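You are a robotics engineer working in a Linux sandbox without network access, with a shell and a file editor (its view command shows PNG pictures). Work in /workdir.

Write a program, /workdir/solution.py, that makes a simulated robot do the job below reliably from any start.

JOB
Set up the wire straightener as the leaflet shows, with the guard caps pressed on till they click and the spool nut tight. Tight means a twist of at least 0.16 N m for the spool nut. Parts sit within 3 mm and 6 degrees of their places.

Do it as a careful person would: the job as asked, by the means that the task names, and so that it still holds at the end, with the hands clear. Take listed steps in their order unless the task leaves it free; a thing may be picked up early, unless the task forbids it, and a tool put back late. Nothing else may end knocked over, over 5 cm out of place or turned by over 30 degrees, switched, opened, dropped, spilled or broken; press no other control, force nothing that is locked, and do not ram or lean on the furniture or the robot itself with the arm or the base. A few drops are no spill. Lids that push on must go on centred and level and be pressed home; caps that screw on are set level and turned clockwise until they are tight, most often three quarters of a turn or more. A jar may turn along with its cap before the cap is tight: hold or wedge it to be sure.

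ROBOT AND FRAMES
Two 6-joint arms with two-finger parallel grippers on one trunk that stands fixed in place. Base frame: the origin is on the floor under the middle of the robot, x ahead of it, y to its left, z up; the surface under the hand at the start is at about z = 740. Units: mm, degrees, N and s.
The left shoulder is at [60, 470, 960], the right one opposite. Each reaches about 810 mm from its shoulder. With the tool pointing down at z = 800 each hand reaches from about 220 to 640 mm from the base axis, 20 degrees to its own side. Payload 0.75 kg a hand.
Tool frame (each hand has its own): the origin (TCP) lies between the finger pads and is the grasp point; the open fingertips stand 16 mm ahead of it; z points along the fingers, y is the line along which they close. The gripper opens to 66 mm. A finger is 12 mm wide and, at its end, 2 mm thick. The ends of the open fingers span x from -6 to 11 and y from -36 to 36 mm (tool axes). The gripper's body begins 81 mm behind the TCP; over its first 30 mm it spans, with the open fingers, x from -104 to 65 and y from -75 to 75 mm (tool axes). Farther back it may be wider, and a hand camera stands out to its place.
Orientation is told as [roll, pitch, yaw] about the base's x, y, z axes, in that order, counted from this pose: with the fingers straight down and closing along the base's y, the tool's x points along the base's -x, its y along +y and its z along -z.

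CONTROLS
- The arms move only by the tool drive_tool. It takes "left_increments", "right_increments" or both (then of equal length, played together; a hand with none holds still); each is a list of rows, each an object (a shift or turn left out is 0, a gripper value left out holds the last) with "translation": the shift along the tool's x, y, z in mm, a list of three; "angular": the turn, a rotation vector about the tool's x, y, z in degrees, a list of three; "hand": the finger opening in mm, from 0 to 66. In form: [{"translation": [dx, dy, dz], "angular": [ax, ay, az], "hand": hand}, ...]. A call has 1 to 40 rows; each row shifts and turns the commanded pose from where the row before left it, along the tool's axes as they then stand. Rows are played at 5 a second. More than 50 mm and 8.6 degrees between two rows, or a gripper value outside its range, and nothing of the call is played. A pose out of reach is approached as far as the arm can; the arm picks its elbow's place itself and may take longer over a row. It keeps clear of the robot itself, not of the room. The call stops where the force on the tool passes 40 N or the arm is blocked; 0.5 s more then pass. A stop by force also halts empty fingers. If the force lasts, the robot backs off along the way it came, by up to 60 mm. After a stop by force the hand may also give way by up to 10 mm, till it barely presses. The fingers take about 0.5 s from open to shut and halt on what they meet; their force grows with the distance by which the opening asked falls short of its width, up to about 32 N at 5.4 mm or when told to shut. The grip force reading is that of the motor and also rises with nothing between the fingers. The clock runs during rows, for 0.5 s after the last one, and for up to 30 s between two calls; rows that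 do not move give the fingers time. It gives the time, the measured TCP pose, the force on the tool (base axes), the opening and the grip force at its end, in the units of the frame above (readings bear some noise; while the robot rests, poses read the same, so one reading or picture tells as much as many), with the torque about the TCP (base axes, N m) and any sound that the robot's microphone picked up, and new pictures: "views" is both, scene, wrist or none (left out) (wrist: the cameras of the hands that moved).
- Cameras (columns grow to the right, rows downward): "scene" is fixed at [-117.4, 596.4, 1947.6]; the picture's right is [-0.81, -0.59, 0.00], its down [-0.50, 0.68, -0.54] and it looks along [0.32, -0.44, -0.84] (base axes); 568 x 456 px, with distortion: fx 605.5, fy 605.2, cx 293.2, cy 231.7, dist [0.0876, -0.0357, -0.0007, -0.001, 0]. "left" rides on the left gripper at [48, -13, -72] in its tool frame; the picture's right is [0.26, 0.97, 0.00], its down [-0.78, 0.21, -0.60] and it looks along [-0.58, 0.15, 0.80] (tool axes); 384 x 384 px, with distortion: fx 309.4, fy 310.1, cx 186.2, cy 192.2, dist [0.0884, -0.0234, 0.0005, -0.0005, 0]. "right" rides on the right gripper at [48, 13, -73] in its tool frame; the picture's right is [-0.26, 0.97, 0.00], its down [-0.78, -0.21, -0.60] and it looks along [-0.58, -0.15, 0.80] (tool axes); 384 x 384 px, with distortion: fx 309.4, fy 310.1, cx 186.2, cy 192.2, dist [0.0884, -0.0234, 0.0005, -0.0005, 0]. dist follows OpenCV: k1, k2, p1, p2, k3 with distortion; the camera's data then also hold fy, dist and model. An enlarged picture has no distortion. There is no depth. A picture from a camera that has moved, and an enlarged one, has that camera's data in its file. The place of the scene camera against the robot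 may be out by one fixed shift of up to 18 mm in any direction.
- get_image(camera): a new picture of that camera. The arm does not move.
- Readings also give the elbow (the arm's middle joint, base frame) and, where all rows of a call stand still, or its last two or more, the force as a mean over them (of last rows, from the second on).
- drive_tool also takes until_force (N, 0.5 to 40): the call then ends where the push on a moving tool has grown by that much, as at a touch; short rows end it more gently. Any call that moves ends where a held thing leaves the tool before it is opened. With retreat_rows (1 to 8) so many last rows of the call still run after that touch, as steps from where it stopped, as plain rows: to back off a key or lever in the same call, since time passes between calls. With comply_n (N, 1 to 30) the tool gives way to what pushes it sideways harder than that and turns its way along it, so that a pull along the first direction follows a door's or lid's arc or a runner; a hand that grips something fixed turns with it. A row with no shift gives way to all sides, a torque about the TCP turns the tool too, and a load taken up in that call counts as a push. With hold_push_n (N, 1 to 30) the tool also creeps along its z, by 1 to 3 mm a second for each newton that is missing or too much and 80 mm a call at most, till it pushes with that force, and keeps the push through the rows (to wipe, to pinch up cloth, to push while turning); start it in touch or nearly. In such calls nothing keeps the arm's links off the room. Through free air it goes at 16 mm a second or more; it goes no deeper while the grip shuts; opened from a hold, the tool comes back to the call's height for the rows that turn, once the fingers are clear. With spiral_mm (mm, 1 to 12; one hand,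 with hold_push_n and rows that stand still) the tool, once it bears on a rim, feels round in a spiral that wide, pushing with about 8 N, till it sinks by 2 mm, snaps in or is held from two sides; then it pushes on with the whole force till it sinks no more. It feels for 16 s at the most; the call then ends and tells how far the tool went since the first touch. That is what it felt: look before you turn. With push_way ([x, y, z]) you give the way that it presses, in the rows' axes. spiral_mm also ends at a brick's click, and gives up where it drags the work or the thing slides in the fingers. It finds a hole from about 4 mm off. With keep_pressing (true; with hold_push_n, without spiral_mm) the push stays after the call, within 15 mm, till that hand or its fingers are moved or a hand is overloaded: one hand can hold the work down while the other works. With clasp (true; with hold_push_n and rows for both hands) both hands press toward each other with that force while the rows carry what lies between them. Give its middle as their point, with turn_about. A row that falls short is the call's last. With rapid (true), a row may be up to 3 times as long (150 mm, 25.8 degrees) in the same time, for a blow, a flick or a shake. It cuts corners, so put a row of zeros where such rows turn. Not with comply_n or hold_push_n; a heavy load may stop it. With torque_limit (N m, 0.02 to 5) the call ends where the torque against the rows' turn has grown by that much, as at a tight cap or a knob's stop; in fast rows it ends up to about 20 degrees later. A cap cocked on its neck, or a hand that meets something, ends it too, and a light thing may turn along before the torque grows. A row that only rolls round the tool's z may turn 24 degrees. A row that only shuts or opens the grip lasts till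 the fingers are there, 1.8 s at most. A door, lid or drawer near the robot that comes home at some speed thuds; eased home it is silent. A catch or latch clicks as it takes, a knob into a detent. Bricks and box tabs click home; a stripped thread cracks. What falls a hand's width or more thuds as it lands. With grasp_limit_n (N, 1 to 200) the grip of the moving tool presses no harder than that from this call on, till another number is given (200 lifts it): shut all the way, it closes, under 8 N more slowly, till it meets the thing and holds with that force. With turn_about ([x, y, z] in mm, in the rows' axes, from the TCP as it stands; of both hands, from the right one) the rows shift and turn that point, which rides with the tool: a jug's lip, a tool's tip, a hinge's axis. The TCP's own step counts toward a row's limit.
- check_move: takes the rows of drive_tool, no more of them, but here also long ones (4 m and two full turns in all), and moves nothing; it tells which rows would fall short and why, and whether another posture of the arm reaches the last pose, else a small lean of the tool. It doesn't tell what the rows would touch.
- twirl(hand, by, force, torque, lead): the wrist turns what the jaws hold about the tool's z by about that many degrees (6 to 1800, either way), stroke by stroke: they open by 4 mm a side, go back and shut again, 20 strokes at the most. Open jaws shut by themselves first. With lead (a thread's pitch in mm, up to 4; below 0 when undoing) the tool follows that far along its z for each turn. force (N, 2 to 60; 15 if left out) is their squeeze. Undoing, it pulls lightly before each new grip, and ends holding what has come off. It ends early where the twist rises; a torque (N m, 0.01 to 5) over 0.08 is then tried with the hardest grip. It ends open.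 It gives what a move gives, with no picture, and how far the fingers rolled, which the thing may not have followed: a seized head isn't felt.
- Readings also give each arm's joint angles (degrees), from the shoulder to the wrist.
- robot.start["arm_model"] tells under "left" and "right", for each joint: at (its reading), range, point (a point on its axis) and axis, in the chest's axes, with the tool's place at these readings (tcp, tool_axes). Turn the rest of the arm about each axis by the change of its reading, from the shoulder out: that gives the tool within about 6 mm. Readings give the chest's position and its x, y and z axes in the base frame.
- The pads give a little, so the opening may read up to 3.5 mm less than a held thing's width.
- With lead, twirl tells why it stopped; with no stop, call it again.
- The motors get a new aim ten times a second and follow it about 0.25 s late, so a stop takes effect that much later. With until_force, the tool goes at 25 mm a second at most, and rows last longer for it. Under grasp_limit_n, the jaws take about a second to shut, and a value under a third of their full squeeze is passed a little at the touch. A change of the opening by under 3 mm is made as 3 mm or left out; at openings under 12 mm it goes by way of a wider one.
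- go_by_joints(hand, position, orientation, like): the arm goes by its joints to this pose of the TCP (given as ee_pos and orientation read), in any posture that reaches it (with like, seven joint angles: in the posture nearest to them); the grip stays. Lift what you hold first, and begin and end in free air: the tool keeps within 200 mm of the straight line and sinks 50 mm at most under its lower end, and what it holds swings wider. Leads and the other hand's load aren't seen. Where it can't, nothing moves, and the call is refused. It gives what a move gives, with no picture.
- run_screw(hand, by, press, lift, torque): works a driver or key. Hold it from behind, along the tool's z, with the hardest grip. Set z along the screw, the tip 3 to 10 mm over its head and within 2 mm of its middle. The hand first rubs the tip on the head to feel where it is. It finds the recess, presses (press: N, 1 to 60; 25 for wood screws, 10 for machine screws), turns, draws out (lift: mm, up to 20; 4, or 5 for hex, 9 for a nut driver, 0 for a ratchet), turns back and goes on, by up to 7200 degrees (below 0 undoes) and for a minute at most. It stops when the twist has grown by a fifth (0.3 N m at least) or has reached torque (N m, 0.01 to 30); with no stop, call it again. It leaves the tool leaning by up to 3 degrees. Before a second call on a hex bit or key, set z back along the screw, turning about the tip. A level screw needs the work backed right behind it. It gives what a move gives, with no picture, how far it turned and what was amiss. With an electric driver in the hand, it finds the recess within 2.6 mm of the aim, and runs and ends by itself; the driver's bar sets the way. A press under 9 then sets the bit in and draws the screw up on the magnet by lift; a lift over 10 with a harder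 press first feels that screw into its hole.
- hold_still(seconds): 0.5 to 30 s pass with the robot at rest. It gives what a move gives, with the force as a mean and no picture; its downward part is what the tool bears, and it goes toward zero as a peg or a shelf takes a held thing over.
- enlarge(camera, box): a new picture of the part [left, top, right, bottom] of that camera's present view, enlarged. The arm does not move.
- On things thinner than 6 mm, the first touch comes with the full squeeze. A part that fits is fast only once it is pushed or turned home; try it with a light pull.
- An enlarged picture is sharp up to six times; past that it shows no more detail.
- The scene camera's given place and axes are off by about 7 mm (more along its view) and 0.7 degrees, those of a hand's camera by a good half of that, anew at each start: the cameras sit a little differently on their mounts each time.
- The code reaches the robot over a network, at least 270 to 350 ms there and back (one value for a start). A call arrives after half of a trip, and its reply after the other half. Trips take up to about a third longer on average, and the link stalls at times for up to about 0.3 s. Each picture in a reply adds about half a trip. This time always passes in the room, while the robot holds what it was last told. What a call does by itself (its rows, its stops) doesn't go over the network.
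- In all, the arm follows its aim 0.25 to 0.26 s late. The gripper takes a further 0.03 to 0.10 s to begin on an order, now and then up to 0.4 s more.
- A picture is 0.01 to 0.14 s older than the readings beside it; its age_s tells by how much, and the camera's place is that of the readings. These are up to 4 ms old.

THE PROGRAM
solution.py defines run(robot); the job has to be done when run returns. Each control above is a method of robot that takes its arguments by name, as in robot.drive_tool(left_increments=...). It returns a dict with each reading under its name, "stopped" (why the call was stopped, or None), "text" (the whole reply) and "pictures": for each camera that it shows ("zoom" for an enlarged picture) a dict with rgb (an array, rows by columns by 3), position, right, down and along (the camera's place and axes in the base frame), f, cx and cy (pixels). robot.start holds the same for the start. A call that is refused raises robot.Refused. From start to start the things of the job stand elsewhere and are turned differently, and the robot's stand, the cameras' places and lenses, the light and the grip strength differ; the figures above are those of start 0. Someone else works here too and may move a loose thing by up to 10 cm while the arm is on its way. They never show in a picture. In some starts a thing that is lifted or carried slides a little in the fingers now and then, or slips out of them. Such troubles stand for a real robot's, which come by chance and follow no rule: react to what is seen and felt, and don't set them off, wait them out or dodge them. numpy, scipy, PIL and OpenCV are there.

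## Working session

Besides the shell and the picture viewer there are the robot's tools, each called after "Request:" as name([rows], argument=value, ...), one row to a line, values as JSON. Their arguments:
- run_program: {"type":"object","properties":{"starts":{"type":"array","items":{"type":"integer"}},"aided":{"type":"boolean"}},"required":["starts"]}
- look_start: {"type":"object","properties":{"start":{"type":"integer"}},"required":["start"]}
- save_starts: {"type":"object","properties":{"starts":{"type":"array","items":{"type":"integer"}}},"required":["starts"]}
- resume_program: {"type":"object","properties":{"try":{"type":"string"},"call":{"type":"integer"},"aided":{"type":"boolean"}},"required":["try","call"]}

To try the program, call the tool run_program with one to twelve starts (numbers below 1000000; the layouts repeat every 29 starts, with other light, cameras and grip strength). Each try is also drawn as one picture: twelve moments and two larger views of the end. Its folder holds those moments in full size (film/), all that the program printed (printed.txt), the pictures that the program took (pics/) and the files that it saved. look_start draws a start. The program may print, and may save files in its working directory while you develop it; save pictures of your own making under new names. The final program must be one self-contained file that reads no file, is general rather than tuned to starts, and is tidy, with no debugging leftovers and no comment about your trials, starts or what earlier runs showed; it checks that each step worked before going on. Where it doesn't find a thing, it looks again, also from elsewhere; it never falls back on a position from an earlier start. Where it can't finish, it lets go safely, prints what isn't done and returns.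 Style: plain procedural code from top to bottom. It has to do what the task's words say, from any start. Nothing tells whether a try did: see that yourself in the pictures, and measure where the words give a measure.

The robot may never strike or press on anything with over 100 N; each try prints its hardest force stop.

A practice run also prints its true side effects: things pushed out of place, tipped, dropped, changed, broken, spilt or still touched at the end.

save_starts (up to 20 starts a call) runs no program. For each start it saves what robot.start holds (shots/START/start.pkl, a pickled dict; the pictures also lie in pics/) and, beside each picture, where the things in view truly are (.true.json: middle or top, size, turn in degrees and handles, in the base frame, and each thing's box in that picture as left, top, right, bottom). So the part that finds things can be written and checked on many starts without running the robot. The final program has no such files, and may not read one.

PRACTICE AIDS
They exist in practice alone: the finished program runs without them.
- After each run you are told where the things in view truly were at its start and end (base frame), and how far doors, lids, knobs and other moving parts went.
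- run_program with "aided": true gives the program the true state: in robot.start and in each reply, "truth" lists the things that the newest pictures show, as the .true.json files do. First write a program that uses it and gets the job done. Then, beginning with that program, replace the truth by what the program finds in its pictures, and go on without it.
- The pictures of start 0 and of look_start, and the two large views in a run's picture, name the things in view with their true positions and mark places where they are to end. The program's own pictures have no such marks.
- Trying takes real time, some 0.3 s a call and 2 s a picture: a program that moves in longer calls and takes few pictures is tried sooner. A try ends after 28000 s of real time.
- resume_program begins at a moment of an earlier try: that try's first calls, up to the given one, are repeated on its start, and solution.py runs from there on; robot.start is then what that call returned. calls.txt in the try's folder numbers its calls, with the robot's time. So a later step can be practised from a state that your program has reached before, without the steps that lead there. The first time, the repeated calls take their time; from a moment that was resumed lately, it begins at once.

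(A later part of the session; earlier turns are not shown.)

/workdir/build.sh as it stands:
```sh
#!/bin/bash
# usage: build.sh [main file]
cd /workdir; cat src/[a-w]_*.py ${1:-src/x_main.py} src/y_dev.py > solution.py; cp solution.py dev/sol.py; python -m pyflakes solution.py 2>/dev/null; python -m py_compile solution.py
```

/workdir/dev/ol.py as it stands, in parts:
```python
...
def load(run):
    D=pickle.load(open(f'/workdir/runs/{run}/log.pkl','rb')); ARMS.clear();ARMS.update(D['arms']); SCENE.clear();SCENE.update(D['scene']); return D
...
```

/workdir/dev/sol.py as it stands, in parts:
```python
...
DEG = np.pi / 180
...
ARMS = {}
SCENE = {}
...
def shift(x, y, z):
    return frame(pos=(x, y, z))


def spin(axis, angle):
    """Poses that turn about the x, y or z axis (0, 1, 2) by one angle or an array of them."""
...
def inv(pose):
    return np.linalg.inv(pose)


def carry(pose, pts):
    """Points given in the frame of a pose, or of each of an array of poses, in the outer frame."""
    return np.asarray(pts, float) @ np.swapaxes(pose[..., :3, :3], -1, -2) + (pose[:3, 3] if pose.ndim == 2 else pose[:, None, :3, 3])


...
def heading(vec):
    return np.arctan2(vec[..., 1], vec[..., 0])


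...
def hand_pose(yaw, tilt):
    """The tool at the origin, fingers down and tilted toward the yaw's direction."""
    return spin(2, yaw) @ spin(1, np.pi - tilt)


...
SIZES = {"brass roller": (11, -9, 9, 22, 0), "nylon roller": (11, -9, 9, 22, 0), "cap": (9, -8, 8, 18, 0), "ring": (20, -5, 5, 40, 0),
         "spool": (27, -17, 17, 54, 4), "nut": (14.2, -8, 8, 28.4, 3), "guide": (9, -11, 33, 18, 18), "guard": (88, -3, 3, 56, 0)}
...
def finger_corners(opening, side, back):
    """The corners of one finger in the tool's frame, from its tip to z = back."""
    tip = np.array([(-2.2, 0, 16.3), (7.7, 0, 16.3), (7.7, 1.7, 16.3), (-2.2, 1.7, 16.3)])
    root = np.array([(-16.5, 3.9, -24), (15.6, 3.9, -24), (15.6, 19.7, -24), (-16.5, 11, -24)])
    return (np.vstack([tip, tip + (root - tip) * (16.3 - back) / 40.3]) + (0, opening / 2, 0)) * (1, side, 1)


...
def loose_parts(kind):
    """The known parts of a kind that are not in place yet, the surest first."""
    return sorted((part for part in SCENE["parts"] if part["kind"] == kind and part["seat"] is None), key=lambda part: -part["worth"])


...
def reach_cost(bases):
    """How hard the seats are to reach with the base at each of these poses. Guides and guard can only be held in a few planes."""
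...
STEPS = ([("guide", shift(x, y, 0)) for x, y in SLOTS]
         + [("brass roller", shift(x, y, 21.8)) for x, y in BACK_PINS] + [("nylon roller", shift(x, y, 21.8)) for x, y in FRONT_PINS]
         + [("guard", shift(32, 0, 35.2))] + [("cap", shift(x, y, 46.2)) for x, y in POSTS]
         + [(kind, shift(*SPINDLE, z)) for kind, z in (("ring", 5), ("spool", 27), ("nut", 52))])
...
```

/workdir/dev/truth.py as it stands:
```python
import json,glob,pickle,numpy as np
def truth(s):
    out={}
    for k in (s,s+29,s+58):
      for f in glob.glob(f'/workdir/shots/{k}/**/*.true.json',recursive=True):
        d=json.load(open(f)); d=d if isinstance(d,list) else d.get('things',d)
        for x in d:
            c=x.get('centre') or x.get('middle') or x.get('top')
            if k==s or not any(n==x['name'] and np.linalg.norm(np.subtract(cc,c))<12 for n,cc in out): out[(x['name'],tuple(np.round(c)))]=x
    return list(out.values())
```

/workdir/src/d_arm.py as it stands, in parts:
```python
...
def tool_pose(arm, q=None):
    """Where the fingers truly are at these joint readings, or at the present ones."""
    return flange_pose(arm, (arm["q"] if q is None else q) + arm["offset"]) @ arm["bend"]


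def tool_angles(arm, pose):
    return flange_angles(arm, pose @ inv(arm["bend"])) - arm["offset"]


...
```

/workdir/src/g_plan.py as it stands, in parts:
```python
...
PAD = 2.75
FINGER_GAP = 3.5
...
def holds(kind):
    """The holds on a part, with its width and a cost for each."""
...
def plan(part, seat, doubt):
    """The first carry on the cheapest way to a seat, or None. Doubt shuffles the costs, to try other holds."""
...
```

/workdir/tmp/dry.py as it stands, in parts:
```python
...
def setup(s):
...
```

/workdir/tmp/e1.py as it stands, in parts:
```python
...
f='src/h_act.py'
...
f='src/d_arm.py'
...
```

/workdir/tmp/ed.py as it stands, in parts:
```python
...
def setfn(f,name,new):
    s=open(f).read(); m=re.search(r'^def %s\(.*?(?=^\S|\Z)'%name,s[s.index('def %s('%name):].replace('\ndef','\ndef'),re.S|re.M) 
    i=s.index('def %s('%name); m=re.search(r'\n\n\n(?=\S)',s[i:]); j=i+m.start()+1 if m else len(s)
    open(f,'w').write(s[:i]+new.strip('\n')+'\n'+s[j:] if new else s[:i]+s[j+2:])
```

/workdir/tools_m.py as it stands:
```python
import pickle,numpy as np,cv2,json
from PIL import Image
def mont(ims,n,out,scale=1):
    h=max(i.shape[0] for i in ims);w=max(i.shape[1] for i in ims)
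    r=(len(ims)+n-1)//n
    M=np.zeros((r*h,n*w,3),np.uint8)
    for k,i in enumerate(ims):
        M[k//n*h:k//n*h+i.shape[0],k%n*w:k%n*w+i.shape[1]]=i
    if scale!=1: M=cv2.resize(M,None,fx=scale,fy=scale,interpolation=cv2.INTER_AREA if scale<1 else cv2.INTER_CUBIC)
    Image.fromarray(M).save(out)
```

```bash
cd /workdir && head -c 9000 runs/018_start75/trace.txt | grep -n -A60 -m1 "cost" | cut -c1-220
```

```text
51:[92 183] cost 69.03443182626924 [92 183] better place (np.float64(12.5), array([-22.,  30.,   0.,   0.,   0.,   4.]), array([-51.,  57.,   0.,   0.,   0.,  30.]))
52-[92 183] drag left [32.  10.5 23. ] [-29.    27.58   0.  ] 4.386443219496838 48
53-[97 201] STOPPED drive_tool stopped in row 3 (left hand): the force on the tool passed its limit at 40 N (the readings
54-[97 201] dragged [ 25.5 -25.1  -1.4] [-19.2  14.4   5.4] 7.7
55-[104 210] spot 458 -42 [129.  93.] [np.float64(0.28), np.float64(0.25), np.float64(0.9), np.float64(0.28), np.float64(0.53), np.float64(0.27)]
56-[106 215] spot 549 -21 [317.  90.] [np.float64(0.96), np.float64(0.38)]
57-[106 215] cost 69.09926105960793 [106 215] better place (np.float64(12.6), array([-34.,  49.,   0.,   0.,   0.,   7.]), array([-52.,  59.,   0.,   0.,   0.,  30.]))
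58-[106 215] drag left [32.  10.5 23. ] [-43.65  41.2    0.  ] 4.511522717900555 42
59-[112 231] STOPPED drive_tool stopped in row 5 (left hand): the force on the tool passed its limit at 40 N (the readings
60-[112 231] dragged [ 37.4 -35.4  -0.3] [-18.3  16.4   3.8] 7.7
61-[119 241] spot 455 -39 [129.  92.] [np.float64(0.29), np.float64(0.25), np.float64(0.89), np.float64(0.33), np.float64(0.55), np.float64(0.28)]
62-[121 246] spot 546 -17 [316.  91.] [np.float64(0.95), np.float64(0.39)]
63-[121 246] cost 69.1858275221455 [121 246] better place (np.float64(11.4), array([-55., -31.,   0.,   0.,   0.,  16.]), array([-56.,  36.,   0.,   0.,   0.,  32.]))
64-[121 246] drag right [-125.    0.   24.] [-32.77 -77.03   0.  ] 1.6096837963537591 6
65-[128 268] STOPPED drive_tool stopped in row 12 (right hand): the held thing left the tool; the commanded pose is now th
66-[128 268] dragged [ 9.9 20.9  0.4] [-0.6 -0.9 -0.3] 0.0
67-[135 277] spot 470 -59 [179.  88.] [np.float64(0.41), np.float64(0.35), np.float64(0.54), np.float64(0.36), np.float64(0.5), np.float64(0.4)]
68-[137 281] spot 536 -37 [316.  88.] [np.float64(0.94), np.float64(0.47)]
69-[137 281] cost 52.34722858266303 [137 281] better place (np.float64(10.9), array([ -8., -24.,   0.,   0.,   0.,  16.]), array([-50.,  37.,   0.,   0.,   0.,  25.]))
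70-[137 281] drag left [-125.    0.   24.] [ 19.07 -35.53   0.  ] 2.723537952406093 36
71-[140 295] ===== guide [142.8   0.    0. ]
72-[140 295] NO PLAN
73-[140 295] NO PLAN
74-[143 302] scan 57 guide guide [518. 291. 777.] 1 1.19
75-[144 302] scan 58 guide guide [521. 226. 777.] 1 1.28
76-[144 302] NO PLAN
77-[144 302] NO PLAN
78-[147 307] scan 60 guide guide [517. 291. 777.] 1 1.27
79-[148 307] scan 61 guide guide [521. 227. 777.] 1 1.31
80-[148 307] NO PLAN
81-[148 307] NO PLAN
82-[151 313] scan 63 guide guide [517. 292. 777.] 1 1.26
83-[152 313] scan 64 guide guide [521. 228. 777.] 1 1.31
84-[152 313] NO PLAN
85-[152 313] FAILED
86-[154 320] END ['guide not fitted', 'guide not fitted', 'brass roller not fitted', 'brass roller not fitted', 'brass roller not fitted', 'nylon roller not fitted', 'nylon roller not fitted', 'guard not fitted', 'cap no
87-[154 320] real 611
```

```bash
cd /workdir && grep -n -A45 "===== guard" runs/018_start62/trace.txt | cut -c1-220; grep -n -A12 -m1 "cost" runs/018_start62/trace.txt | cut -c1-220
```

```text
156:[308 557] ===== guard [32.   0.  35.2]
157-[310 565] examine 92 guard 1.35 [-2.1  0.6 -2.1] 0 gap 8.1
158-[310 565] plan right 13.4 tilt 17 > 17 lift 0 seat
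159-[316 573] take [ 0.  -1.2  0.2] [317 575] width -45.5
160-[321 580] examine 93 guard 0.48 [5.1 4.9 3.5] 3 gap 9.6
161-[324 586] scan 95 guard guard [ 684. -315.  761.] 0 1.34
162-[326 592] examine 96 guard 1.29 [-2.2  1.3  0.5] 1 gap 8.8
163-[326 592] plan right 16.8 tilt 22 > 22 lift 0 seat
164-[328 596] take [-0.2 -0.  -1. ] [329 598] width -42.9
165-[333 603] examine 97 guard 0.48 [ 5.  -6.3 -1.6] 3 gap 2.7
166-[336 608] scan 99 guard guard [ 704. -313.  770.] 2 0.64
167-[339 611] scan 101 guard guard [ 697. -315.  755.] 1 0.67
168-[342 615] scan 103 guard guard [ 693. -315.  754.] 0 0.63
169-[385 688] scan 124 guard guard [ 699. -311.  777.] 2 0.65
170-[428 760] FAILED
171-[430 764] END ['guard not fitted', 'cap not fitted', 'cap not fitted', 'ring not fitted', 'spool not fitted', 'nut not fitted', 'spool nut not tight']
172-[430 764] real 1329
51:[95 190] cost 23.18601924599428 [95 190] better place (np.float64(6.4), array([-38.,  -8.,   0.,   0.,   0.,   3.]), array([-36., -51.,   0.,   0.,   0.,  -9.]))
52-[95 190] drag left [-125.    0.   24.] [-34.12  21.79   0.  ] 1.7792374033711473 12
53-[101 208] dragged [ 8.5 -7.2  5.6] [ 25.8 -22.3 -12.2] 9.5
54-[102 210] dragged [ 0.1 -0.5  6.3] [ 25.5 -23.5 -11.5] 9.5
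55-[107 217] spot 536 5 [ 89. 319.] [np.float64(0.41), np.float64(0.87)]
56-[107 217] cost 20.352695359347432 [107 217] better place (np.float64(4.6), array([-30., -42.,   0.,   0.,   0., -11.]), array([-30., -42.,   0.,   0.,   0., -11.]))
57-[107 217] drag right [104. -18.  24.] [-51.83 -30.38   0.  ] 2.4937929538761514 30
58-[115 238] dragged [6.  3.3 1.4] [ 21.5  13.9 -12.4] 13.7
59-[116 240] dragged [0.4 0.9 1.5] [ 22.4  14.5 -12.2] 13.7
60-[121 248] spot 510 -22 [ 94. 285.] [np.float64(0.43), np.float64(0.39), np.float64(0.42), np.float64(0.89), np.float64(0.89), np.float64(0.89)]
61-[121 248] cost 2.279922203800741 [121 248] better place False
62-[121 248] ===== guide [142.8   0.    0. ]
63-[124 260] examine 52 guide 1.06 [-2.  -2.4  0.4] 0 gap 1.1
```

View /workdir/runs/018_start62/film.png

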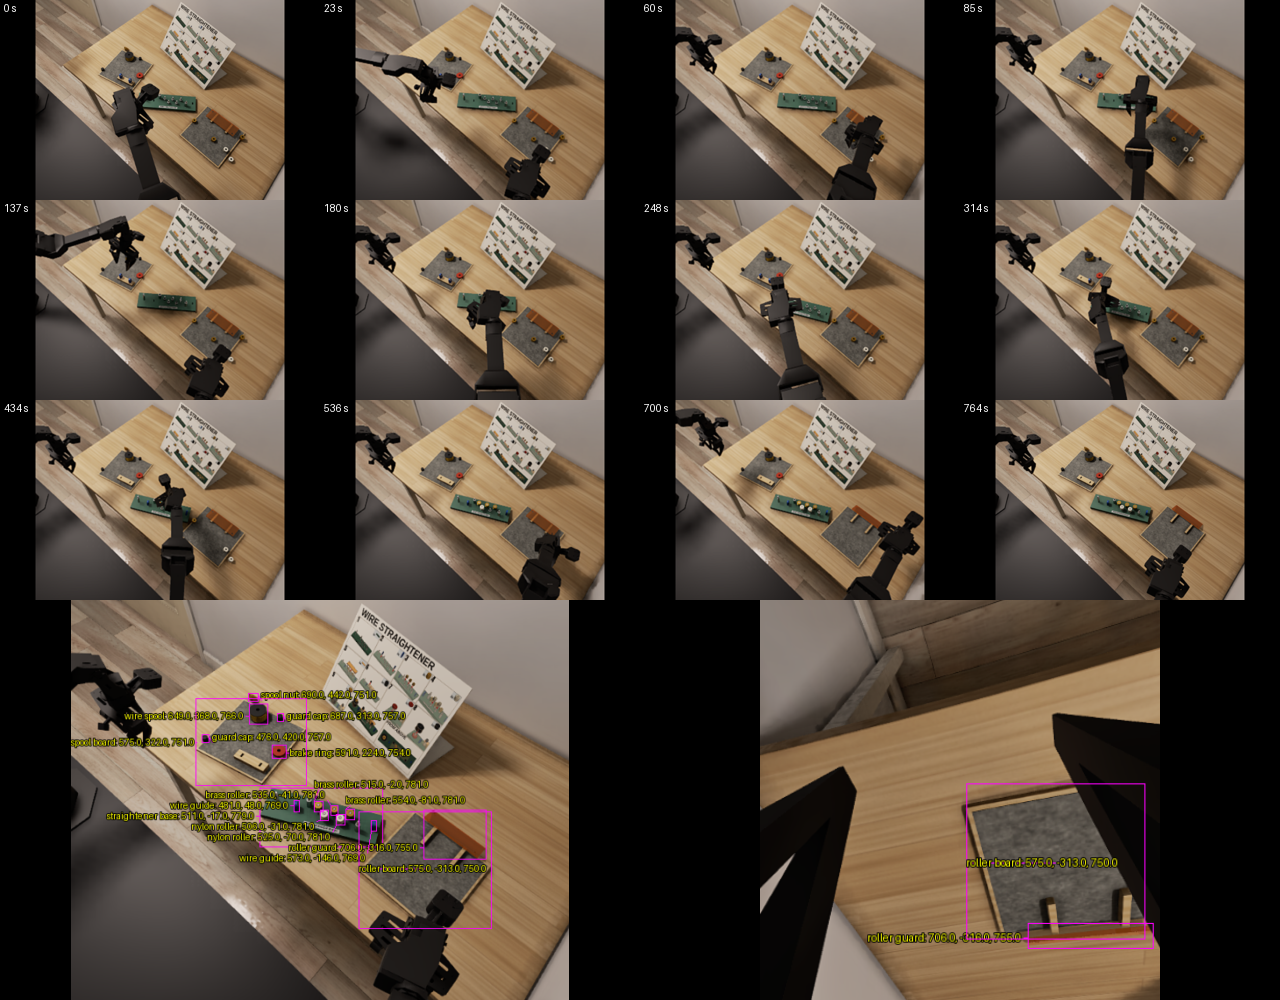

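```bash
cd /workdir && cat tmp/t8.py; cat tmp/t1.py; cat tmp/t6.py; ./py tmp/t8.py 018_start62 92 93 95 96 97 99; ./py tmp/t1.py 018_start62 309 310 311 312 313 314 315 316 317 318 319 326 327 328 329 330
```

```text
from ol import *
D=load(sys.argv[1])
mont([show(D['pics'][int(i)],1,label=' #'+i) for i in sys.argv[2:]],3,'tmp/a.png')
from ol import *
D=load(sys.argv[1])
for n in map(int,sys.argv[2:]):
    c,o,r,a=D['log'][n-1]
    h=[k for k in o if 'increments' in k]; h=h[0].split('_')[0] if h else o.get('hand',o.get('camera'))
    t=r['text']; import re
    extra=[l for l in t.split('\n') if not re.match(r'(left|right|chest|clock)',l)]
    print(n,c,h,len(o.get(h+'_increments',[])),'pos',r.get(h+'_ee_pos'),'cmd',np.round(a[h]['command'][:3,3],1),'q',np.round(np.array(a[h]['q'])/DEG),r.get(h+'_joint angles'),'F',r.get(h+'_wrist_force'),'sag',np.round(a[h]['sag']/DEG,1),[e[:260] for e in extra])
from ol import *
D=load(sys.argv[1])
for n in map(int,sys.argv[2:]):
    c,o,r,a=D['log'][n-1]
    h=[k for k in o if 'increments' in k]; h=h[0].split('_')[0] if h else o.get('hand',o.get('camera'))
    print(n,c,len(o.get(h+'_increments',[])),{k:v for k,v in o.items() if 'incr' not in k},r['clock'],r.get(h+'_ee_pos'),r.get(h+'_orientation'),r.get(h+'_wrist_force'),r.get(h+'_ft_torque'),r.get(h+'_gripper_width'),r['stopped'],[l[:200] for l in r['text'].split('\n') if not __import__('re').match(r'(left_|right_|chest|clock|left joints|right joints)',l)])
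309 drive_tool right 28 pos [656.8, -329.0, 808.2] cmd [ 660.8 -326.1  813.5] q [ 9. 54. 55. 15. 58. 95.] [9.1, 53.6, 0.0, 54.6, 15.5, 57.8, 94.7] F [2.0, 0.2, 3.7] sag [ 0.1  0.5 -0.8 -0.2  0.2  0.3] []
310 enlarge right 0 pos None cmd [ 660.8 -326.1  813.5] q [ 9. 54. 55. 15. 58. 95.] None F None sag [ 0.3  0.5 -0.8 -0.3  0.2  0.5] ['1.03 times; it has an f, cx and cy of its own']
311 drive_tool right 2 pos [653.9, -324.6, 783.8] cmd [ 657.8 -321.9  789.5] q [ 9. 55. 56. 16. 55. 94.] [9.5, 55.3, 0.0, 56.2, 16.3, 54.6, 94.1] F [1.2, -0.5, 4.8] sag [ 0.3  0.5 -0.8 -0.3  0.2  0.5] []
312 drive_tool right 1 pos [652.8, -325.1, 781.3] cmd [ 658.9 -324.7  791.8] q [ 9. 56. 56. 16. 55. 94.] [9.5, 55.6, 0.0, 56.1, 16.2, 54.9, 94.0] F [-17.0, -2.3, 3.1] sag [ 0.2  0.5 -0.9 -0.4  0.4  0.5] []
313 drive_tool right 1 pos [652.9, -325.3, 783.2] cmd [ 665.  -325.2  814.7] q [ 9. 55. 56. 16. 55. 95.] [9.4, 55.5, 0.0, 55.9, 16.1, 55.4, 94.5] F [3.5, 1.1, -7.8] sag [ 0.1  0.4 -0.9 -0.3  0.5  0.5] []
314 drive_tool right 1 pos [656.3, -327.0, 782.2] cmd [ 660.4 -326.9  789.1] q [ 9. 56. 56. 16. 54. 94.] [9.3, 55.6, 0.0, 55.9, 16.2, 54.3, 93.9] F [3.1, 0.6, 4.7] sag [-0.   0.3 -0.9 -0.3  0.4  0.3] []
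315 drive_tool right 1 pos [653.4, -327.4, 778.8] cmd [ 658.2 -326.4  787.9] q [ 9. 56. 56. 16. 55. 94.] [9.2, 55.8, 0.0, 56.2, 16.4, 54.6, 93.8] F [4.7, 0.7, 2.4] sag [-0.   0.3 -0.9 -0.3  0.4  0.3] []
316 drive_tool right 1 pos [653.9, -327.5, 780.5] cmd [ 661.4 -324.3  799. ] q [ 9. 56. 56. 16. 55. 94.] [9.2, 55.8, 0.0, 55.9, 16.3, 55.0, 94.1] F [-10.0, -1.6, -1.3] sag [ 0.1  0.2 -0.9 -0.3  0.3  0.4] []
317 drive_tool right 2 pos [662.2, -325.2, 796.2] cmd [ 661.4 -324.3  799. ] q [ 9. 55. 55. 16. 55. 94.] [9.3, 55.0, 0.0, 54.6, 16.3, 55.0, 94.0] F [9.7, 0.4, 6.4] sag [ 0.1  0.2 -0.7 -0.2  0.1  0.3] []
318 drive_tool right 2 pos [657.3, -325.8, 790.6] cmd [ 661.4 -324.3  799. ] q [ 9. 55. 55. 16. 55. 94.] [9.3, 55.1, 0.0, 55.4, 16.3, 55.2, 94.2] F [-12.6, -2.6, 2.7] sag [ 0.1  0.2 -0.7 -0.2  0.1  0.3] []
319 drive_tool right 4 pos [657.6, -325.7, 819.8] cmd [ 666.7 -323.   850.6] q [ 9. 53. 54. 16. 59. 95.] [9.3, 52.7, 0.0, 54.2, 15.8, 58.8, 95.3] F [3.0, 0.2, -7.6] sag [ 0.1  0.2 -0.7 -0.2  0.1  0.3] []
326 enlarge right 0 pos None cmd [ 686.6 -319.7  817.8] q [  8.  61.  41.  21.  63. -85.] None F None sag [ 0.2  0.3 -0.5 -0.1  0.2  0.4] ['1.03 times; it has an f, cx and cy of its own']
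327 drive_tool right 1 pos [682.2, -320.8, 802.2] cmd [ 685.1 -318.2  807.8] q [  8.  61.  42.  21.  62. -84.] [7.8, 61.1, 0.0, 42.2, 21.0, 62.0, -84.5] F [1.8, -0.1, 4.6] sag [ 0.2  0.3 -0.5 -0.1  0.2  0.4] []
328 drive_tool right 4 pos [681.7, -319.8, 782.6] cmd [ 687.  -317.   792.3] q [  8.  63.  42.  21.  61. -85.] [7.9, 63.3, 0.0, 41.6, 21.4, 61.0, -85.4] F [-22.6, -2.1, 2.2] sag [ 0.2  0.6 -0.9  0.   0.5  0.3] []
329 drive_tool right 2 pos [685.6, -317.9, 789.4] cmd [ 687.  -317.   792.3] q [  8.  63.  41.  22.  61. -87.] [7.9, 63.1, 0.0, 40.9, 21.5, 61.0, -86.7] F [0.3, 0.0, 7.3] sag [ 0.2  0.6 -0.9  0.   0.5  0.3] []
330 drive_tool right 2 pos [682.4, -318.3, 783.7] cmd [ 687.  -317.   792.3] q [  8.  63.  41.  22.  61. -86.] [7.9, 63.3, 0.0, 41.4, 21.6, 61.0, -85.5] F [-15.7, -2.2, 3.5] sag [ 0.2  0.6 -0.9  0.   0.5  0.3] []
```

View /workdir/tmp/a.png

```text
The path /workdir/tmp/a.png does not exist. Please provide a valid path.
```

```bash
cd /workdir && cat py; ls -la tmp/*.png | head; cat dev/ol.py; ./py tmp/t8.py 018_start62 92 93 95 96 97 99; ls -la tmp/a.png
```

```text
#!/bin/bash
cd /workdir; rm -f tmp/a.png; PYTHONPATH=$PYTHONPATH:/workdir/dev exec python "$@"
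-rw-r--r-- 1 agent agent 1301389 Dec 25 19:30 tmp/b.png
-rw-r--r-- 1 agent agent 1078127 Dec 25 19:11 tmp/c.png
-rw-r--r-- 1 agent agent 3122663 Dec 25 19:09 tmp/m0.png
-rw-r--r-- 1 agent agent 3001054 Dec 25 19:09 tmp/m12.png
import sys;sys.path[:0]=['/workdir/dev','/workdir']
from sol import *
import sol
from tools_m import mont
from truth import truth
np.set_printoptions(precision=2, suppress=True, linewidth=200)
def load(run):
    D=pickle.load(open(f'/workdir/runs/{run}/log.pkl','rb')); ARMS.clear();ARMS.update(D['arms']); SCENE.clear();SCENE.update(D['scene']); return D
def topic(p):
    pic=picture(p['rgb'],p['f'],p['c'],p['camera']); pic['free']=np.unpackbits(p['free'])[:384*384].reshape(384,384).copy(); return pic
def ortho(pics,x0=180,x1=900,y0=-620,y1=620,k=.6,z=745):
    X,Y=np.meshgrid(np.arange(x1,x0,-1/k),np.arange(y1,y0,-1/k),indexing='ij'); P=np.stack([X,Y,X*0+z],-1); out=np.zeros(X.shape+(3,),np.uint8); best=np.full(X.shape,1e9)
    for p in pics:
        uv=project(p,P); d=np.linalg.norm(P-p['camera'][:3,3],axis=-1); ok=in_view(p,uv)&(d<best)&(carry(inv(p['camera']),P)[...,2]>50)
        out[ok]=sample(p['rgb'],uv)[ok]; best[ok]=d[ok]
    return out,lambda x,y:(int((y1-y)*k),int((x1-x)*k))
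def show(p,s=1,which=None,gam=.8,label=''):
    im=cv2.resize(np.uint8((p['rgb']/255)**gam*255),None,fx=s,fy=s,interpolation=cv2.INTER_CUBIC)
    if p['fits']:
        sc,_,uv=max(p['fits'],key=lambda f:f[0]) if which is None else p['fits'][which]; label+=' %.2f'%sc
        for u in uv: cv2.circle(im,tuple(np.int32((u*s+(s-1)/2)*16)),12,(255,0,255),-1,cv2.LINE_AA,4)
    cv2.putText(im,f"c{p['call']} {p['hand'][0]}{label}",(3,13),0,.45,(0,255,0),1); return im
-rw-r--r-- 1 agent agent 1255285 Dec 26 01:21 tmp/a.png
```

View /workdir/tmp/a.png

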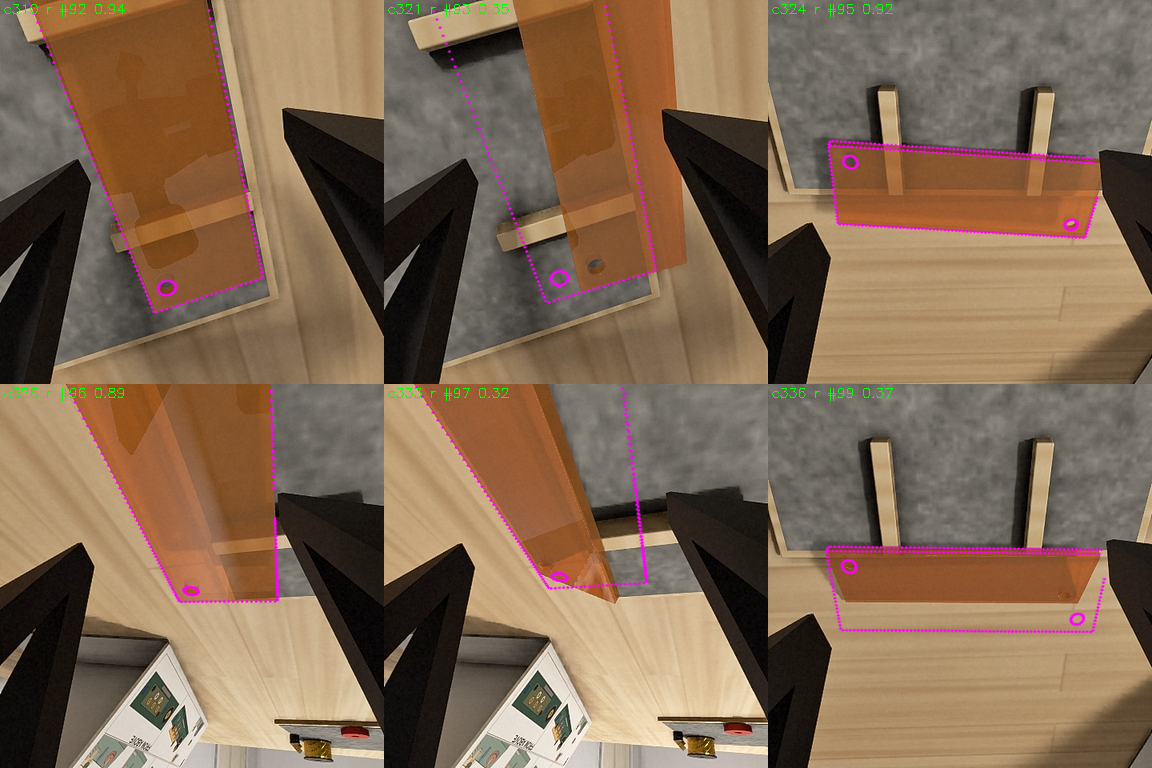

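```bash
cd /workdir && cat > tmp/t9.py <<'E'
from ol import *
D=load('018_start62')
for pid,n in ((92,316),(96,328)):
    p=D['pics'][pid]; g=max(p['fits'],key=lambda f:f[0])[1]
    a=D['log'][n-1][3]['right']; arm=dict(ARMS['right'],**a)
    T=inv(g)@tool_pose(arm)
    for s in (1,-1): print(pid,s,carry(T,finger_corners(63,s,16.3))[:2].round(1).tolist())
    print(T[:3,:3].round(2))
E
./py tmp/t9.py; grep -H -E "drag |dragged|STOPPED" runs/01[0-9]_*/trace.txt | grep -v torque | cut -c6-200 | head -70; cat tmp/dry.py; cat tmp/dry2.py
```

```text
92 1 [[-5.8, -31.3, 4.2], [3.9, -30.9, 6.2]]
92 -1 [[-5.6, 30.3, -8.7], [4.1, 30.7, -6.7]]
[[ 0.98 -0.    0.21]
 [ 0.04 -0.98 -0.2 ]
 [ 0.2   0.2  -0.96]]
96 1 [[5.1, 31.1, -7.4], [-4.3, 30.5, -10.4]]
96 -1 [[5.1, -30.5, 5.5], [-4.3, -31.2, 2.5]]
[[-0.95 -0.    0.31]
 [-0.06  0.98 -0.19]
 [-0.3  -0.2  -0.93]]
010_start19/trace.txt:[84 150] drag [ -3.49 -12.04  -0.47] [ 12.8  21.6 -11.3] 9.8 33.3
010_start19/trace.txt:[85 152] drag [ -8.9  -29.14  -0.33] [ 11.5  19.7 -13.1] 9.8 32.1
010_start19/trace.txt:[86 153] drag [-12.78 -46.63  -0.49] [11.2 18.7 -9.5] 9.8 32.5
010_start19/trace.txt:[87 155] drag [-15.95 -64.32  -0.37] [ 11.7  20.3 -12.8] 9.6 33.3
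010_start19/trace.txt:[88 157] drag [-17.53 -83.23  -0.15] [ 13.8  18.  -16.1] 9.6 32.8
010_start19/trace.txt:[89 158] drag [ -18.84 -100.53   -0.16] [ 14.2  16.9 -13.3] 9.8 33.2
010_start19/trace.txt:[90 160] drag [ -20.39 -118.79    0.04] [ 16.8  16.9 -15.6] 9.8 32.7
010_start19/trace.txt:[101 184] drag [-3.94 -5.34  0.03] [ 19.5  15.9 -16. ] 9.8 32.5
010_start19/trace.txt:[102 186] drag [-15.28 -13.33   0.16] [ 22.3  11.6 -16.9] 9.8 33.4
010_start19/trace.txt:[103 188] drag [-30.44 -18.02   0.64] [ 21.    8.5 -14.8] 9.8 33.0
010_start25/trace.txt:[85 154] STOPPED drive_tool stopped in row 4 (left hand): the force on the tool passed its limit at 40 N (the readings are from after the stop); the commanded pose is now th
010_start25/trace.txt:[85 154] drag [-0.09 -0.94 -2.67] [-2.9  4.   0.2] 13.9 29.6
010_start25/trace.txt:[98 178] drag [-0.41  3.04 -2.01] [ 22.9 -23.4 -13.4] 13.8 29.7
010_start25/trace.txt:[99 180] drag [-2.9   7.1  -2.13] [ 24.4 -21.1 -13.8] 13.8 30.2
010_start25/trace.txt:[100 183] drag [-9.34 12.88 -1.63] [ 26.9 -17.6 -12.9] 13.8 29.9
012_start14/trace.txt:[368 658] STOPPED drive_tool stopped in row 4 (left hand): the force on the tool passed its limit at 40 N (the readings are from after the stop); the commanded pose is now t
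012_start14/trace.txt:[446 821] STOPPED twirl the arm has no room for the strokes
013_start14/trace.txt:[161 1120] STOPPED drive_tool stopped in row 4 (left hand): the held thing left the tool; the commanded pose is now the measured one
013_start14/trace.txt:[183 1162] STOPPED drive_tool stopped in row 1 (left hand): the force on the tool passed its limit at 43 N (the readings are from after the stop); the commanded pose is now 
014_start14/trace.txt:[1 261] STOPPED drive_tool stopped in row 11 (left hand): the force on the tool passed its limit at 42 N (the readings are from after the stop); the commanded pose is now th
016_start25/trace.txt:[315 574] STOPPED drive_tool stopped in row 3 (left hand): the force on the tool passed its limit at 49 N (the readings
016_start25/trace.txt:[442 852] STOPPED drive_tool stopped in row 3 (left hand): the force on the tool passed its limit at 51 N (the readings
016_start8/trace.txt:[405 784] STOPPED drive_tool stopped in row 3 (left hand): the force on the tool passed its limit at 40 N (the readings
016_start8/trace.txt:[406 786] STOPPED drive_tool stopped in row 2 (left hand): the force on the tool passed its limit at 52 N (the readings
016_start8/trace.txt:[407 787] STOPPED drive_tool stopped in row 3 (left hand): the force on the tool passed its limit at 40 N (the readings
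016_start8/trace.txt:[488 950] STOPPED drive_tool stopped in row 6 (left hand): the force on the tool passed its limit at 40 N (the readings
017_start32/trace.txt:[92 175] drag right [104 -18  24] [-81.7  -20.09   0.  ] 4.593597234388722 48
017_start32/trace.txt:[97 202] STOPPED drive_tool stopped in row 9 (right hand): the held thing left the tool; the commanded pose is now the
017_start32/trace.txt:[97 202] dragged [37.1  9.4 -3.4] [-2.8 -3.   1.7] 0.0
017_start32/trace.txt:[104 216] drag right [104 -18  24] [-69.96 -10.21   0.  ] 3.663781151331951 36
017_start32/trace.txt:[108 228] STOPPED drive_tool stopped in row 12 (right hand): the held thing left the tool; the commanded pose is now th
017_start32/trace.txt:[108 228] dragged [ 9.7  4.9 -1. ] [-2.4 -1.7 -1.3] 0.0
017_start32/trace.txt:[115 237] drag right [104 -18  24] [-50.29   3.73   0.  ] 2.6948654930584475 36
017_start32/trace.txt:[119 250] STOPPED drive_tool stopped in row 11 (right hand): the held thing left the tool; the commanded pose is now th
017_start32/trace.txt:[119 250] dragged [-2.1  1.7 -0.3] [-1.2 -1.9  0.2] 0.0
017_start32/trace.txt:[126 259] drag right [104 -18  24] [-31.31  14.7    0.  ] 2.4083007176450377 30
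017_start32/trace.txt:[132 272] dragged [ 19.5 -22.3   1. ] [ 27.3  11.9 -11.1] 13.9
017_start32/trace.txt:[133 275] dragged [ 15.7 -23.8   1. ] [15.6  1.3 -7. ] 13.9
017_start32/trace.txt:[134 277] dragged [ 15.2 -24.2   1.3] [ 5.9 -6.2 -2.5] 13.9
017_start32/trace.txt:[576 1077] STOPPED drive_tool stopped in row 8 (left hand): the held thing left the tool; the commanded pose is now the 
017_start32/trace.txt:[699 1279] STOPPED drive_tool stopped in row 7 (left hand): the held thing left the tool; the commanded pose is now the 
017_start37/trace.txt:[330 654] STOPPED drive_tool stopped in row 3 (left hand): the force on the tool passed its limit at 40 N (the readings
017_start37/trace.txt:[344 672] STOPPED drive_tool stopped in row 3 (left hand): the force on the tool passed its limit at 40 N (the readings
017_start38/trace.txt:[93 180] drag right [104 -18  24] [-25.39 -40.79   0.  ] 2.3890504315938226 24
017_start38/trace.txt:[99 202] dragged [ 7.2 -0.7  3.8] [ 24.8  16.9 -11.3] 13.9
017_start38/trace.txt:[100 204] dragged [ 4.3 -6.5  4.1] [ 26.   15.2 -10.9] 13.9
017_start38/trace.txt:[101 206] dragged [ 4.2 -6.6  3.7] [18.3  8.8  1.2] 13.6
017_start38/trace.txt:[106 213] drag right [-125    0   24] [-1.98 21.16  0.  ] 1.608870909491658 6
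017_start38/trace.txt:[110 222] dragged [ 9.4 -8.8 -1.8] [ -4.4 -12.6   1.1] 0.0
017_start38/trace.txt:[111 224] STOPPED drive_tool stopped in row 4 (right hand): the held thing left the tool; the commanded pose is now the
017_start38/trace.txt:[111 224] dragged [-2.5  3.  -2.7] [-0.2 -1.9  0.1] 0.0
017_start38/trace.txt:[118 233] drag right [-125    0   24] [-0.95 21.6   0.  ] 1.6088674324444379 6
017_start38/trace.txt:[123 243] dragged [  6.1 -13.5  -1.3] [ 1.3 -6.2  0.8] 6.1
017_start38/trace.txt:[124 246] STOPPED drive_tool stopped in row 6 (right hand): the held thing left the tool; the commanded pose is now the
017_start38/trace.txt:[124 246] dragged [-9.4  9.6 -1.8] [4.3 8.3 0.3] 0.0
017_start38/trace.txt:[131 255] drag right [-125    0   24] [-0.28 21.78  0.  ] 1.6088651217276375 6
017_start38/trace.txt:[137 266] dragged [  3. -18.  -3.] [-11.8 -26.9  10.7] 9.6
017_start38/trace.txt:[138 269] STOPPED drive_tool stopped in row 7 (right hand): the held thing left the tool; the commanded pose is now the
017_start38/trace.txt:[138 269] dragged [-7.6  9.8 -0.9] [2.  4.4 0.6] 0.0
017_start46/trace.txt:[91 173] drag left [104 -18  24] [-45.35  65.86   0.  ] inf 180
017_start56/trace.txt:[94 177] drag left [-125    0   24] [-42.48  37.01   0.  ] 3.080144854794953 36
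017_start56/trace.txt:[100 200] dragged [13.4 13.8  4.1] [ 22.6 -13.4 -12.4] 9.8
017_start56/trace.txt:[101 202] dragged [12.  14.9  4.4] [15.5 -2.1 -8.1] 9.7
017_start56/trace.txt:[102 205] dragged [11.8 15.1  4.3] [14.8 -3.2  1.2] 9.7
017_start56/trace.txt:[107 213] drag left [104 -18  24] [-23.82   1.89   0.  ] 1.7390666879065342 6
017_start56/trace.txt:[111 223] dragged [19.3  5.8  0.5] [ 19.3 -21.7 -11. ] 13.7
017_start56/trace.txt:[112 225] dragged [17.5  8.5  0.6] [ 19.3 -14.1 -12.6] 13.7
017_start56/trace.txt:[113 228] dragged [17.6  8.4  0.5] [-4.1 22.6  6.5] 13.7
017_start56/trace.txt:[118 236] drag left [-125    0   24] [-17.48 -11.     0.  ] 2.31970195688614 24
017_start56/trace.txt:[122 246] dragged [15.1 13.6 -2. ] [ 27.2 -15.7 -12.1] 9.7
from ol import *
KIND={'brake ring':'ring','wire spool':'spool','roller guard':'guard','wire guide':'guide','spool nut':'nut','guard cap':'cap','brass roller':'brass roller','nylon roller':'nylon roller'}
def setup(s):
    D=load('016_start25')
    for a in ARMS.values(): a['offset']=np.zeros(6); a['bend']=np.eye(4)
    T=truth(s); t=[t for t in T if 'base' in t['name']][0]
    B=[flat_pose(b['centre'][0]+4,b['centre'][1],BOARD,((b['yaw']+45)%90-45)*DEG) for n in ('spool board','roller board') for b in [b for b in T if b['name']==n][:1]]
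    SCENE['boards']=B; SCENE['base']=flat_pose(t['centre'][0]+4,t['centre'][1],PLATE,t['yaw']*DEG); SCENE['parts']=[]
    front=min(b[0,3] for b in B)
    SCENE['fixtures']=[block(B[0], -75, -52.5, 17, 60, 0, 763), (400, B[1][1, 3] - 500, 0, 900, 200, 0, 2000)]+[block(B[1], 80, y, 41, 6, 0, 761) for y in (-42, 42)]
    SCENE['spots']=np.array([(x,y,TABLE) for x in np.arange(front-200,front+150,16) for y in np.arange(-500,500,16)])
    for t in T:
        if t['name'] in KIND:
            k=KIND[t['name']]; c=np.add(t['centre'],(4,0,0)); P=flat_pose(*c,t['yaw']*DEG)@spin(0,t['tilt']*DEG*(t['tilt']>12))
            if k=='guide': P=P@shift(0,0,-11)
            if not any(p['kind']==k and np.linalg.norm(p['pose'][:3,3]-P[:3,3])<15 for p in SCENE['parts']): SCENE['parts'].append({'kind':k,'pose':P,'seat':None,'worth':1})
def dry(only=None):
    out=[]
    slots = sorted((shift(x, y, 0) for x, y in SLOTS), key=lambda slot: -np.linalg.norm((SCENE["base"] @ slot)[:3, 3] - ARMS["left"]["shoulder"]))
    for kind,seat in [('guide',s) for s in slots]+STEPS[2:]:
        L=loose_parts(kind)
        if not L: out.append(kind+' none'); continue
        p=L[0]; txt=kind[:3]+':'
        for k in range(4 if only is None or kind in only else 0):
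            m=plan(p,seat,0)
            if m is None: txt+=' FAIL'; break
            a,b=p['pose']@m['grip'],m['pose']@m['put']
            txt+=' %s%.0f(%d>%d)'%(m['arm']['hand'][0],m['cost'],180-slant(a)/DEG,180-slant(b)/DEG)
            p['pose']=m['pose']
            if m['seat'] is not None and np.allclose(m['seat'],seat): break
        p['pose']=SCENE['base']@seat; p['seat']=seat
        if len(txt)>4: out.append(txt)
    return ' | '.join(out)
if __name__=='__main__':
    for s in map(int,sys.argv[1:]):
        setup(s); print(s,'%.1f'%reach_cost(SCENE['base'][None])[0],dry(('guard','guide')),flush=True)
from dry import *
for s in map(int,sys.argv[1:]):
    setup(s); first=SCENE['base']; t=time.time(); n=0
    print(s,end=' ')
    for k in range(5):
        m=best_slide(first)
        if m is None: break
        n+=1
        arm,h,P=m; peg={"kind": "cap", "pose": shift(*carry(SCENE["base"], h))}; o=holds('cap'); c,tt=grip_costs(arm,peg,peg['pose'],40,o); g=peg['pose']@symmetries('cap')[tt[c.argmin()]]@o[0][c.argmin()]
        way=unit((arm["shoulder"] - peg['pose'][:3,3]) * (1, 1, 0))
        print('    ',arm['hand'],h,carry(P,h)-carry(SCENE['base'],h),'cost %.1f tilt %.0f along %.2f lever %.0f  %.0fs'%(c.min(),180-slant(g)/DEG,abs(g[:3,1]@way),np.cross(peg['pose'][:3,3]-SCENE['base'][:3,3],way)[2],time.time()-t)); SCENE['base']=P
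    if n or s in (3,4,9,17): print('   ',dry(),flush=True)
```

```bash
cd /workdir && cat > tmp/e1.py <<'E'
import sys; sys.path.insert(0,'/workdir/tmp')
from ed import *
setfn('src/g_plan.py','holds','''def holds(kind):
    """The holds on a part, with its width and a cost for each. Where the hand leans, the depth is that of the higher finger."""
    _, _, _, width, height = SIZES[kind]
    if kind == "guard":
        places = [(shift(x, 0, -(width / 2 + FINGER_GAP) * np.tan(abs(lean) * DEG)), lean, width, abs(x) / 25 + abs(lean) / 4)
                  for x in (-36, -18, 0, 18, 36) for lean in (-9, -6, -3, 0, 3, 6, 9)]
    elif kind == "guide":
        places = [(shift(0, 0, height) @ spin(2, np.pi / 2), 0, 8, 0), (shift(0, 0, height), 0, width, 0.3)]
    else:
        places = [(shift(0, 0, height), 0, width, 0)]
    tilts = np.arange(-180, 180, 6) if kind != "guard" else np.arange(-36, 37, 6)
    depths = ((-1.5, 4), (1.5, 2.5), (4, 0.7), (7.5, 0))[kind != "guide":]
    options = [(place @ spin(0, lean * DEG) @ hand_pose(0, tilt * DEG) @ shift(-PAD, 0, depth - 16.3), across, cost + shallow)
               for place, lean, across, cost in places for tilt in tilts for depth, shallow in depths]
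    return [np.array(column) for column in zip(*options)]
''')
E
cat tmp/ed.py; ./py tmp/e1.py; ./build.sh; cat > tmp/t10.py <<'E'
from dry import *
for s in range(29):
    setup(s); b=SCENE['base']; g=loose_parts('guard')[0]
    txt='%2d base %4.0f %4.0f %4.0f board x %3.0f guard %s far %.0f cost %.1f'%(s,b[0,3],b[1,3],heading(b[:,0])/DEG,SCENE['boards'][0][0,3],np.round(g['pose'][:2,3]),np.linalg.norm((g['pose'][:3,3]-ARMS['right']['shoulder'])[:2]),reach_cost(b[None])[0])
    for k,seat in STEPS[2:7]:
        L=loose_parts(k)
        if L: L[0]['seat']=seat; L[0]['pose']=b@seat
    for k in range(3):
        m=plan(g,STEPS[7][1],0)
        if m is None: txt+=' NONE'; break
        G=m['grip']; tips=[carry(G,finger_corners(63,s_,16.3))[:2,2].min() for s_ in (1,-1)]
        txt+=' | %s %.1f x%.0f tips %s q2 %.0f>%.0f lift %d'%(m['arm']['hand'][0],m['cost'],carry(G,(PAD,0,16))[0],np.round(tips,1),tool_angles(m['arm'],g['pose']@G)[2]/DEG,tool_angles(m['arm'],m['pose']@m['put'])[2]/DEG,m['lift'])
        g['pose']=m['pose']
        if m['seat'] is not None: break
    print(txt,flush=True)
E
PYTHONPATH=/workdir/tmp ./py tmp/t10.py
```

```text
import re
def sub(f,a,b):
    s=open(f).read(); assert s.count(a)==1,(f,a,s.count(a)); open(f,'w').write(s.replace(a,b))
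def setfn(f,name,new):
    s=open(f).read(); m=re.search(r'^def %s\(.*?(?=^\S|\Z)'%name,s[s.index('def %s('%name):].replace('\ndef','\ndef'),re.S|re.M) 
    i=s.index('def %s('%name); m=re.search(r'\n\n\n(?=\S)',s[i:]); j=i+m.start()+1 if m else len(s)
    open(f,'w').write(s[:i]+new.strip('\n')+'\n'+s[j:] if new else s[:i]+s[j+2:])Traceback (most recent call last):
  File "/workdir/tmp/t10.py", line 1, in <module>
    from dry import *
  File "/workdir/tmp/dry.py", line 1, in <module>
    from ol import *
  File "/workdir/dev/ol.py", line 2, in <module>
    from sol import *
  File "/workdir/dev/sol.py", line 7, in <module>
    import cv2
ModuleNotFoundError: No module named 'cv2'
```

```bash
cd /workdir && ./py tmp/t10.py
```

```text
 0 base  336  -13   93 board x 385 guard [ 476. -329.] far 439 cost 0.0 | r 6.3 x-1 tips [-8. -8.] q2 99>63 lift 0
 1 base  457  -59  134 board x 449 guard [ 529. -370.] far 480 cost 0.0 | r 7.6 x1 tips [-8. -8.] q2 85>49 lift 0
 2 base  329   -7 -102 board x 394 guard [ 480. -326.] far 444 cost 0.0 | r 6.0 x-0 tips [-7.5 -7.5] q2 97>77 lift 0
 3 base  579   15  -44 board x 599 guard [ 674. -358.] far 624 cost 60.7 NONE
 4 base  566  -17  -53 board x 580 guard [ 660. -315.] far 620 cost 25.7 NONE
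 5 base  494  -28  148 board x 464 guard [ 579. -320.] far 540 cost 2.6 | r 13.4 x0 tips [-11.9  -2. ] q2 74>46 lift 0
 6 base  508    0 -112 board x 599 guard [ 679. -320.] far 637 cost 1.3 NONE
 7 base  505    3  -85 board x 499 guard [ 579. -320.] far 540 cost 0.3 | r 9.3 x-4 tips [-9. -9.] q2 73>53 lift 0
 8 base  402   -4  -73 board x 399 guard [ 479. -320.] far 445 cost 0.0 | r 6.3 x-1 tips [-8. -8.] q2 98>61 lift 0
 9 base  462  -40   -3 board x 498 guard [ 579. -370.] far 529 cost 11.7 | r 8.0 x-3 tips [-8.9 -8.9] q2 73>57 lift 0
10 base  365    8  -88 board x 397 guard [ 479. -342.] far 438 cost 0.0 | r 6.0 x-0 tips [-7.5 -7.5] q2 98>63 lift 0
11 base  406  -59 -102 board x 449 guard [ 508. -372.] far 459 cost 0.0 | r 6.0 x-0 tips [-7.5 -7.5] q2 93>75 lift 0
12 base  407  -43   69 board x 423 guard [ 526. -372.] far 476 cost 0.0 | r 6.5 x-1 tips [-8.4 -8.4] q2 89>64 lift 0
13 base  499    7  -87 board x 507 guard [ 560. -353.] far 514 cost 0.2 | r 8.8 x3 tips [-8.9 -8.9] q2 62>50 lift 0
14 base  426   -7 -109 board x 499 guard [ 579. -320.] far 540 cost 0.0 | r 6.1 x-1 tips [-8. -8.] q2 67>64 lift 0
15 base  408  -53  -99 board x 449 guard [ 531. -372.] far 481 cost 0.0 | r 6.0 x-0 tips [-7.5 -7.5] q2 86>73 lift 0
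16 base  470  -47  -83 board x 508 guard [ 579. -370.] far 529 cost 0.3 | r 6.6 x-1 tips [-8. -8.] q2 71>56 lift 0
17 base  554  -26   11 board x 593 guard [ 679. -320.] far 637 cost 70.3 NONE
18 base  415 -105 -150 board x 459 guard [ 531. -373.] far 481 cost 0.4 | r 6.0 x-0 tips [-7.5 -7.5] q2 86>86 lift 0
19 base  467  -83  -13 board x 469 guard [ 579. -370.] far 529 cost 2.4 | r 6.9 x-1 tips [-8.4 -8.4] q2 72>57 lift 0
20 base  490  -12  -78 board x 497 guard [ 579. -320.] far 540 cost 0.2 | r 8.7 x-3 tips [-8.9 -8.9] q2 72>51 lift 0
21 base  368   -1  -85 board x 399 guard [ 473. -335.] far 435 cost 0.0 | r 6.0 x-0 tips [-7.5 -7.5] q2 99>65 lift 0
22 base  369    1  -82 board x 399 guard [ 479. -320.] far 445 cost 0.0 | r 6.0 x-0 tips [-7.5 -7.5] q2 96>64 lift 0
23 base  496  -56  -42 board x 485 guard [ 579. -370.] far 529 cost 0.7 | r 11.0 x0 tips [-11.1  -4.5] q2 76>44 lift 0
24 base  392   11  -73 board x 405 guard [ 463. -364.] far 417 cost 0.0 | r 6.4 x-1 tips [-8. -8.] q2 106>58 lift 0
25 base  481   35 -169 board x 499 guard [ 572. -331.] far 531 cost 4.4 | r 8.8 x-4 tips [-9. -9.] q2 75>56 lift 0
26 base  368   -7   94 board x 449 guard [ 529. -320.] far 492 cost 0.0 | r 6.5 x-1 tips [-8.4 -8.4] q2 86>61 lift 0
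27 base  481   20 -164 board x 499 guard [ 579. -320.] far 540 cost 4.8 | r 7.7 x-3 tips [-8.9 -8.9] q2 72>59 lift 0
28 base  441  -64  -94 board x 448 guard [ 529. -370.] far 480 cost 0.0 | r 6.1 x-0 tips [-7.5 -7.5] q2 86>67 lift 0
```

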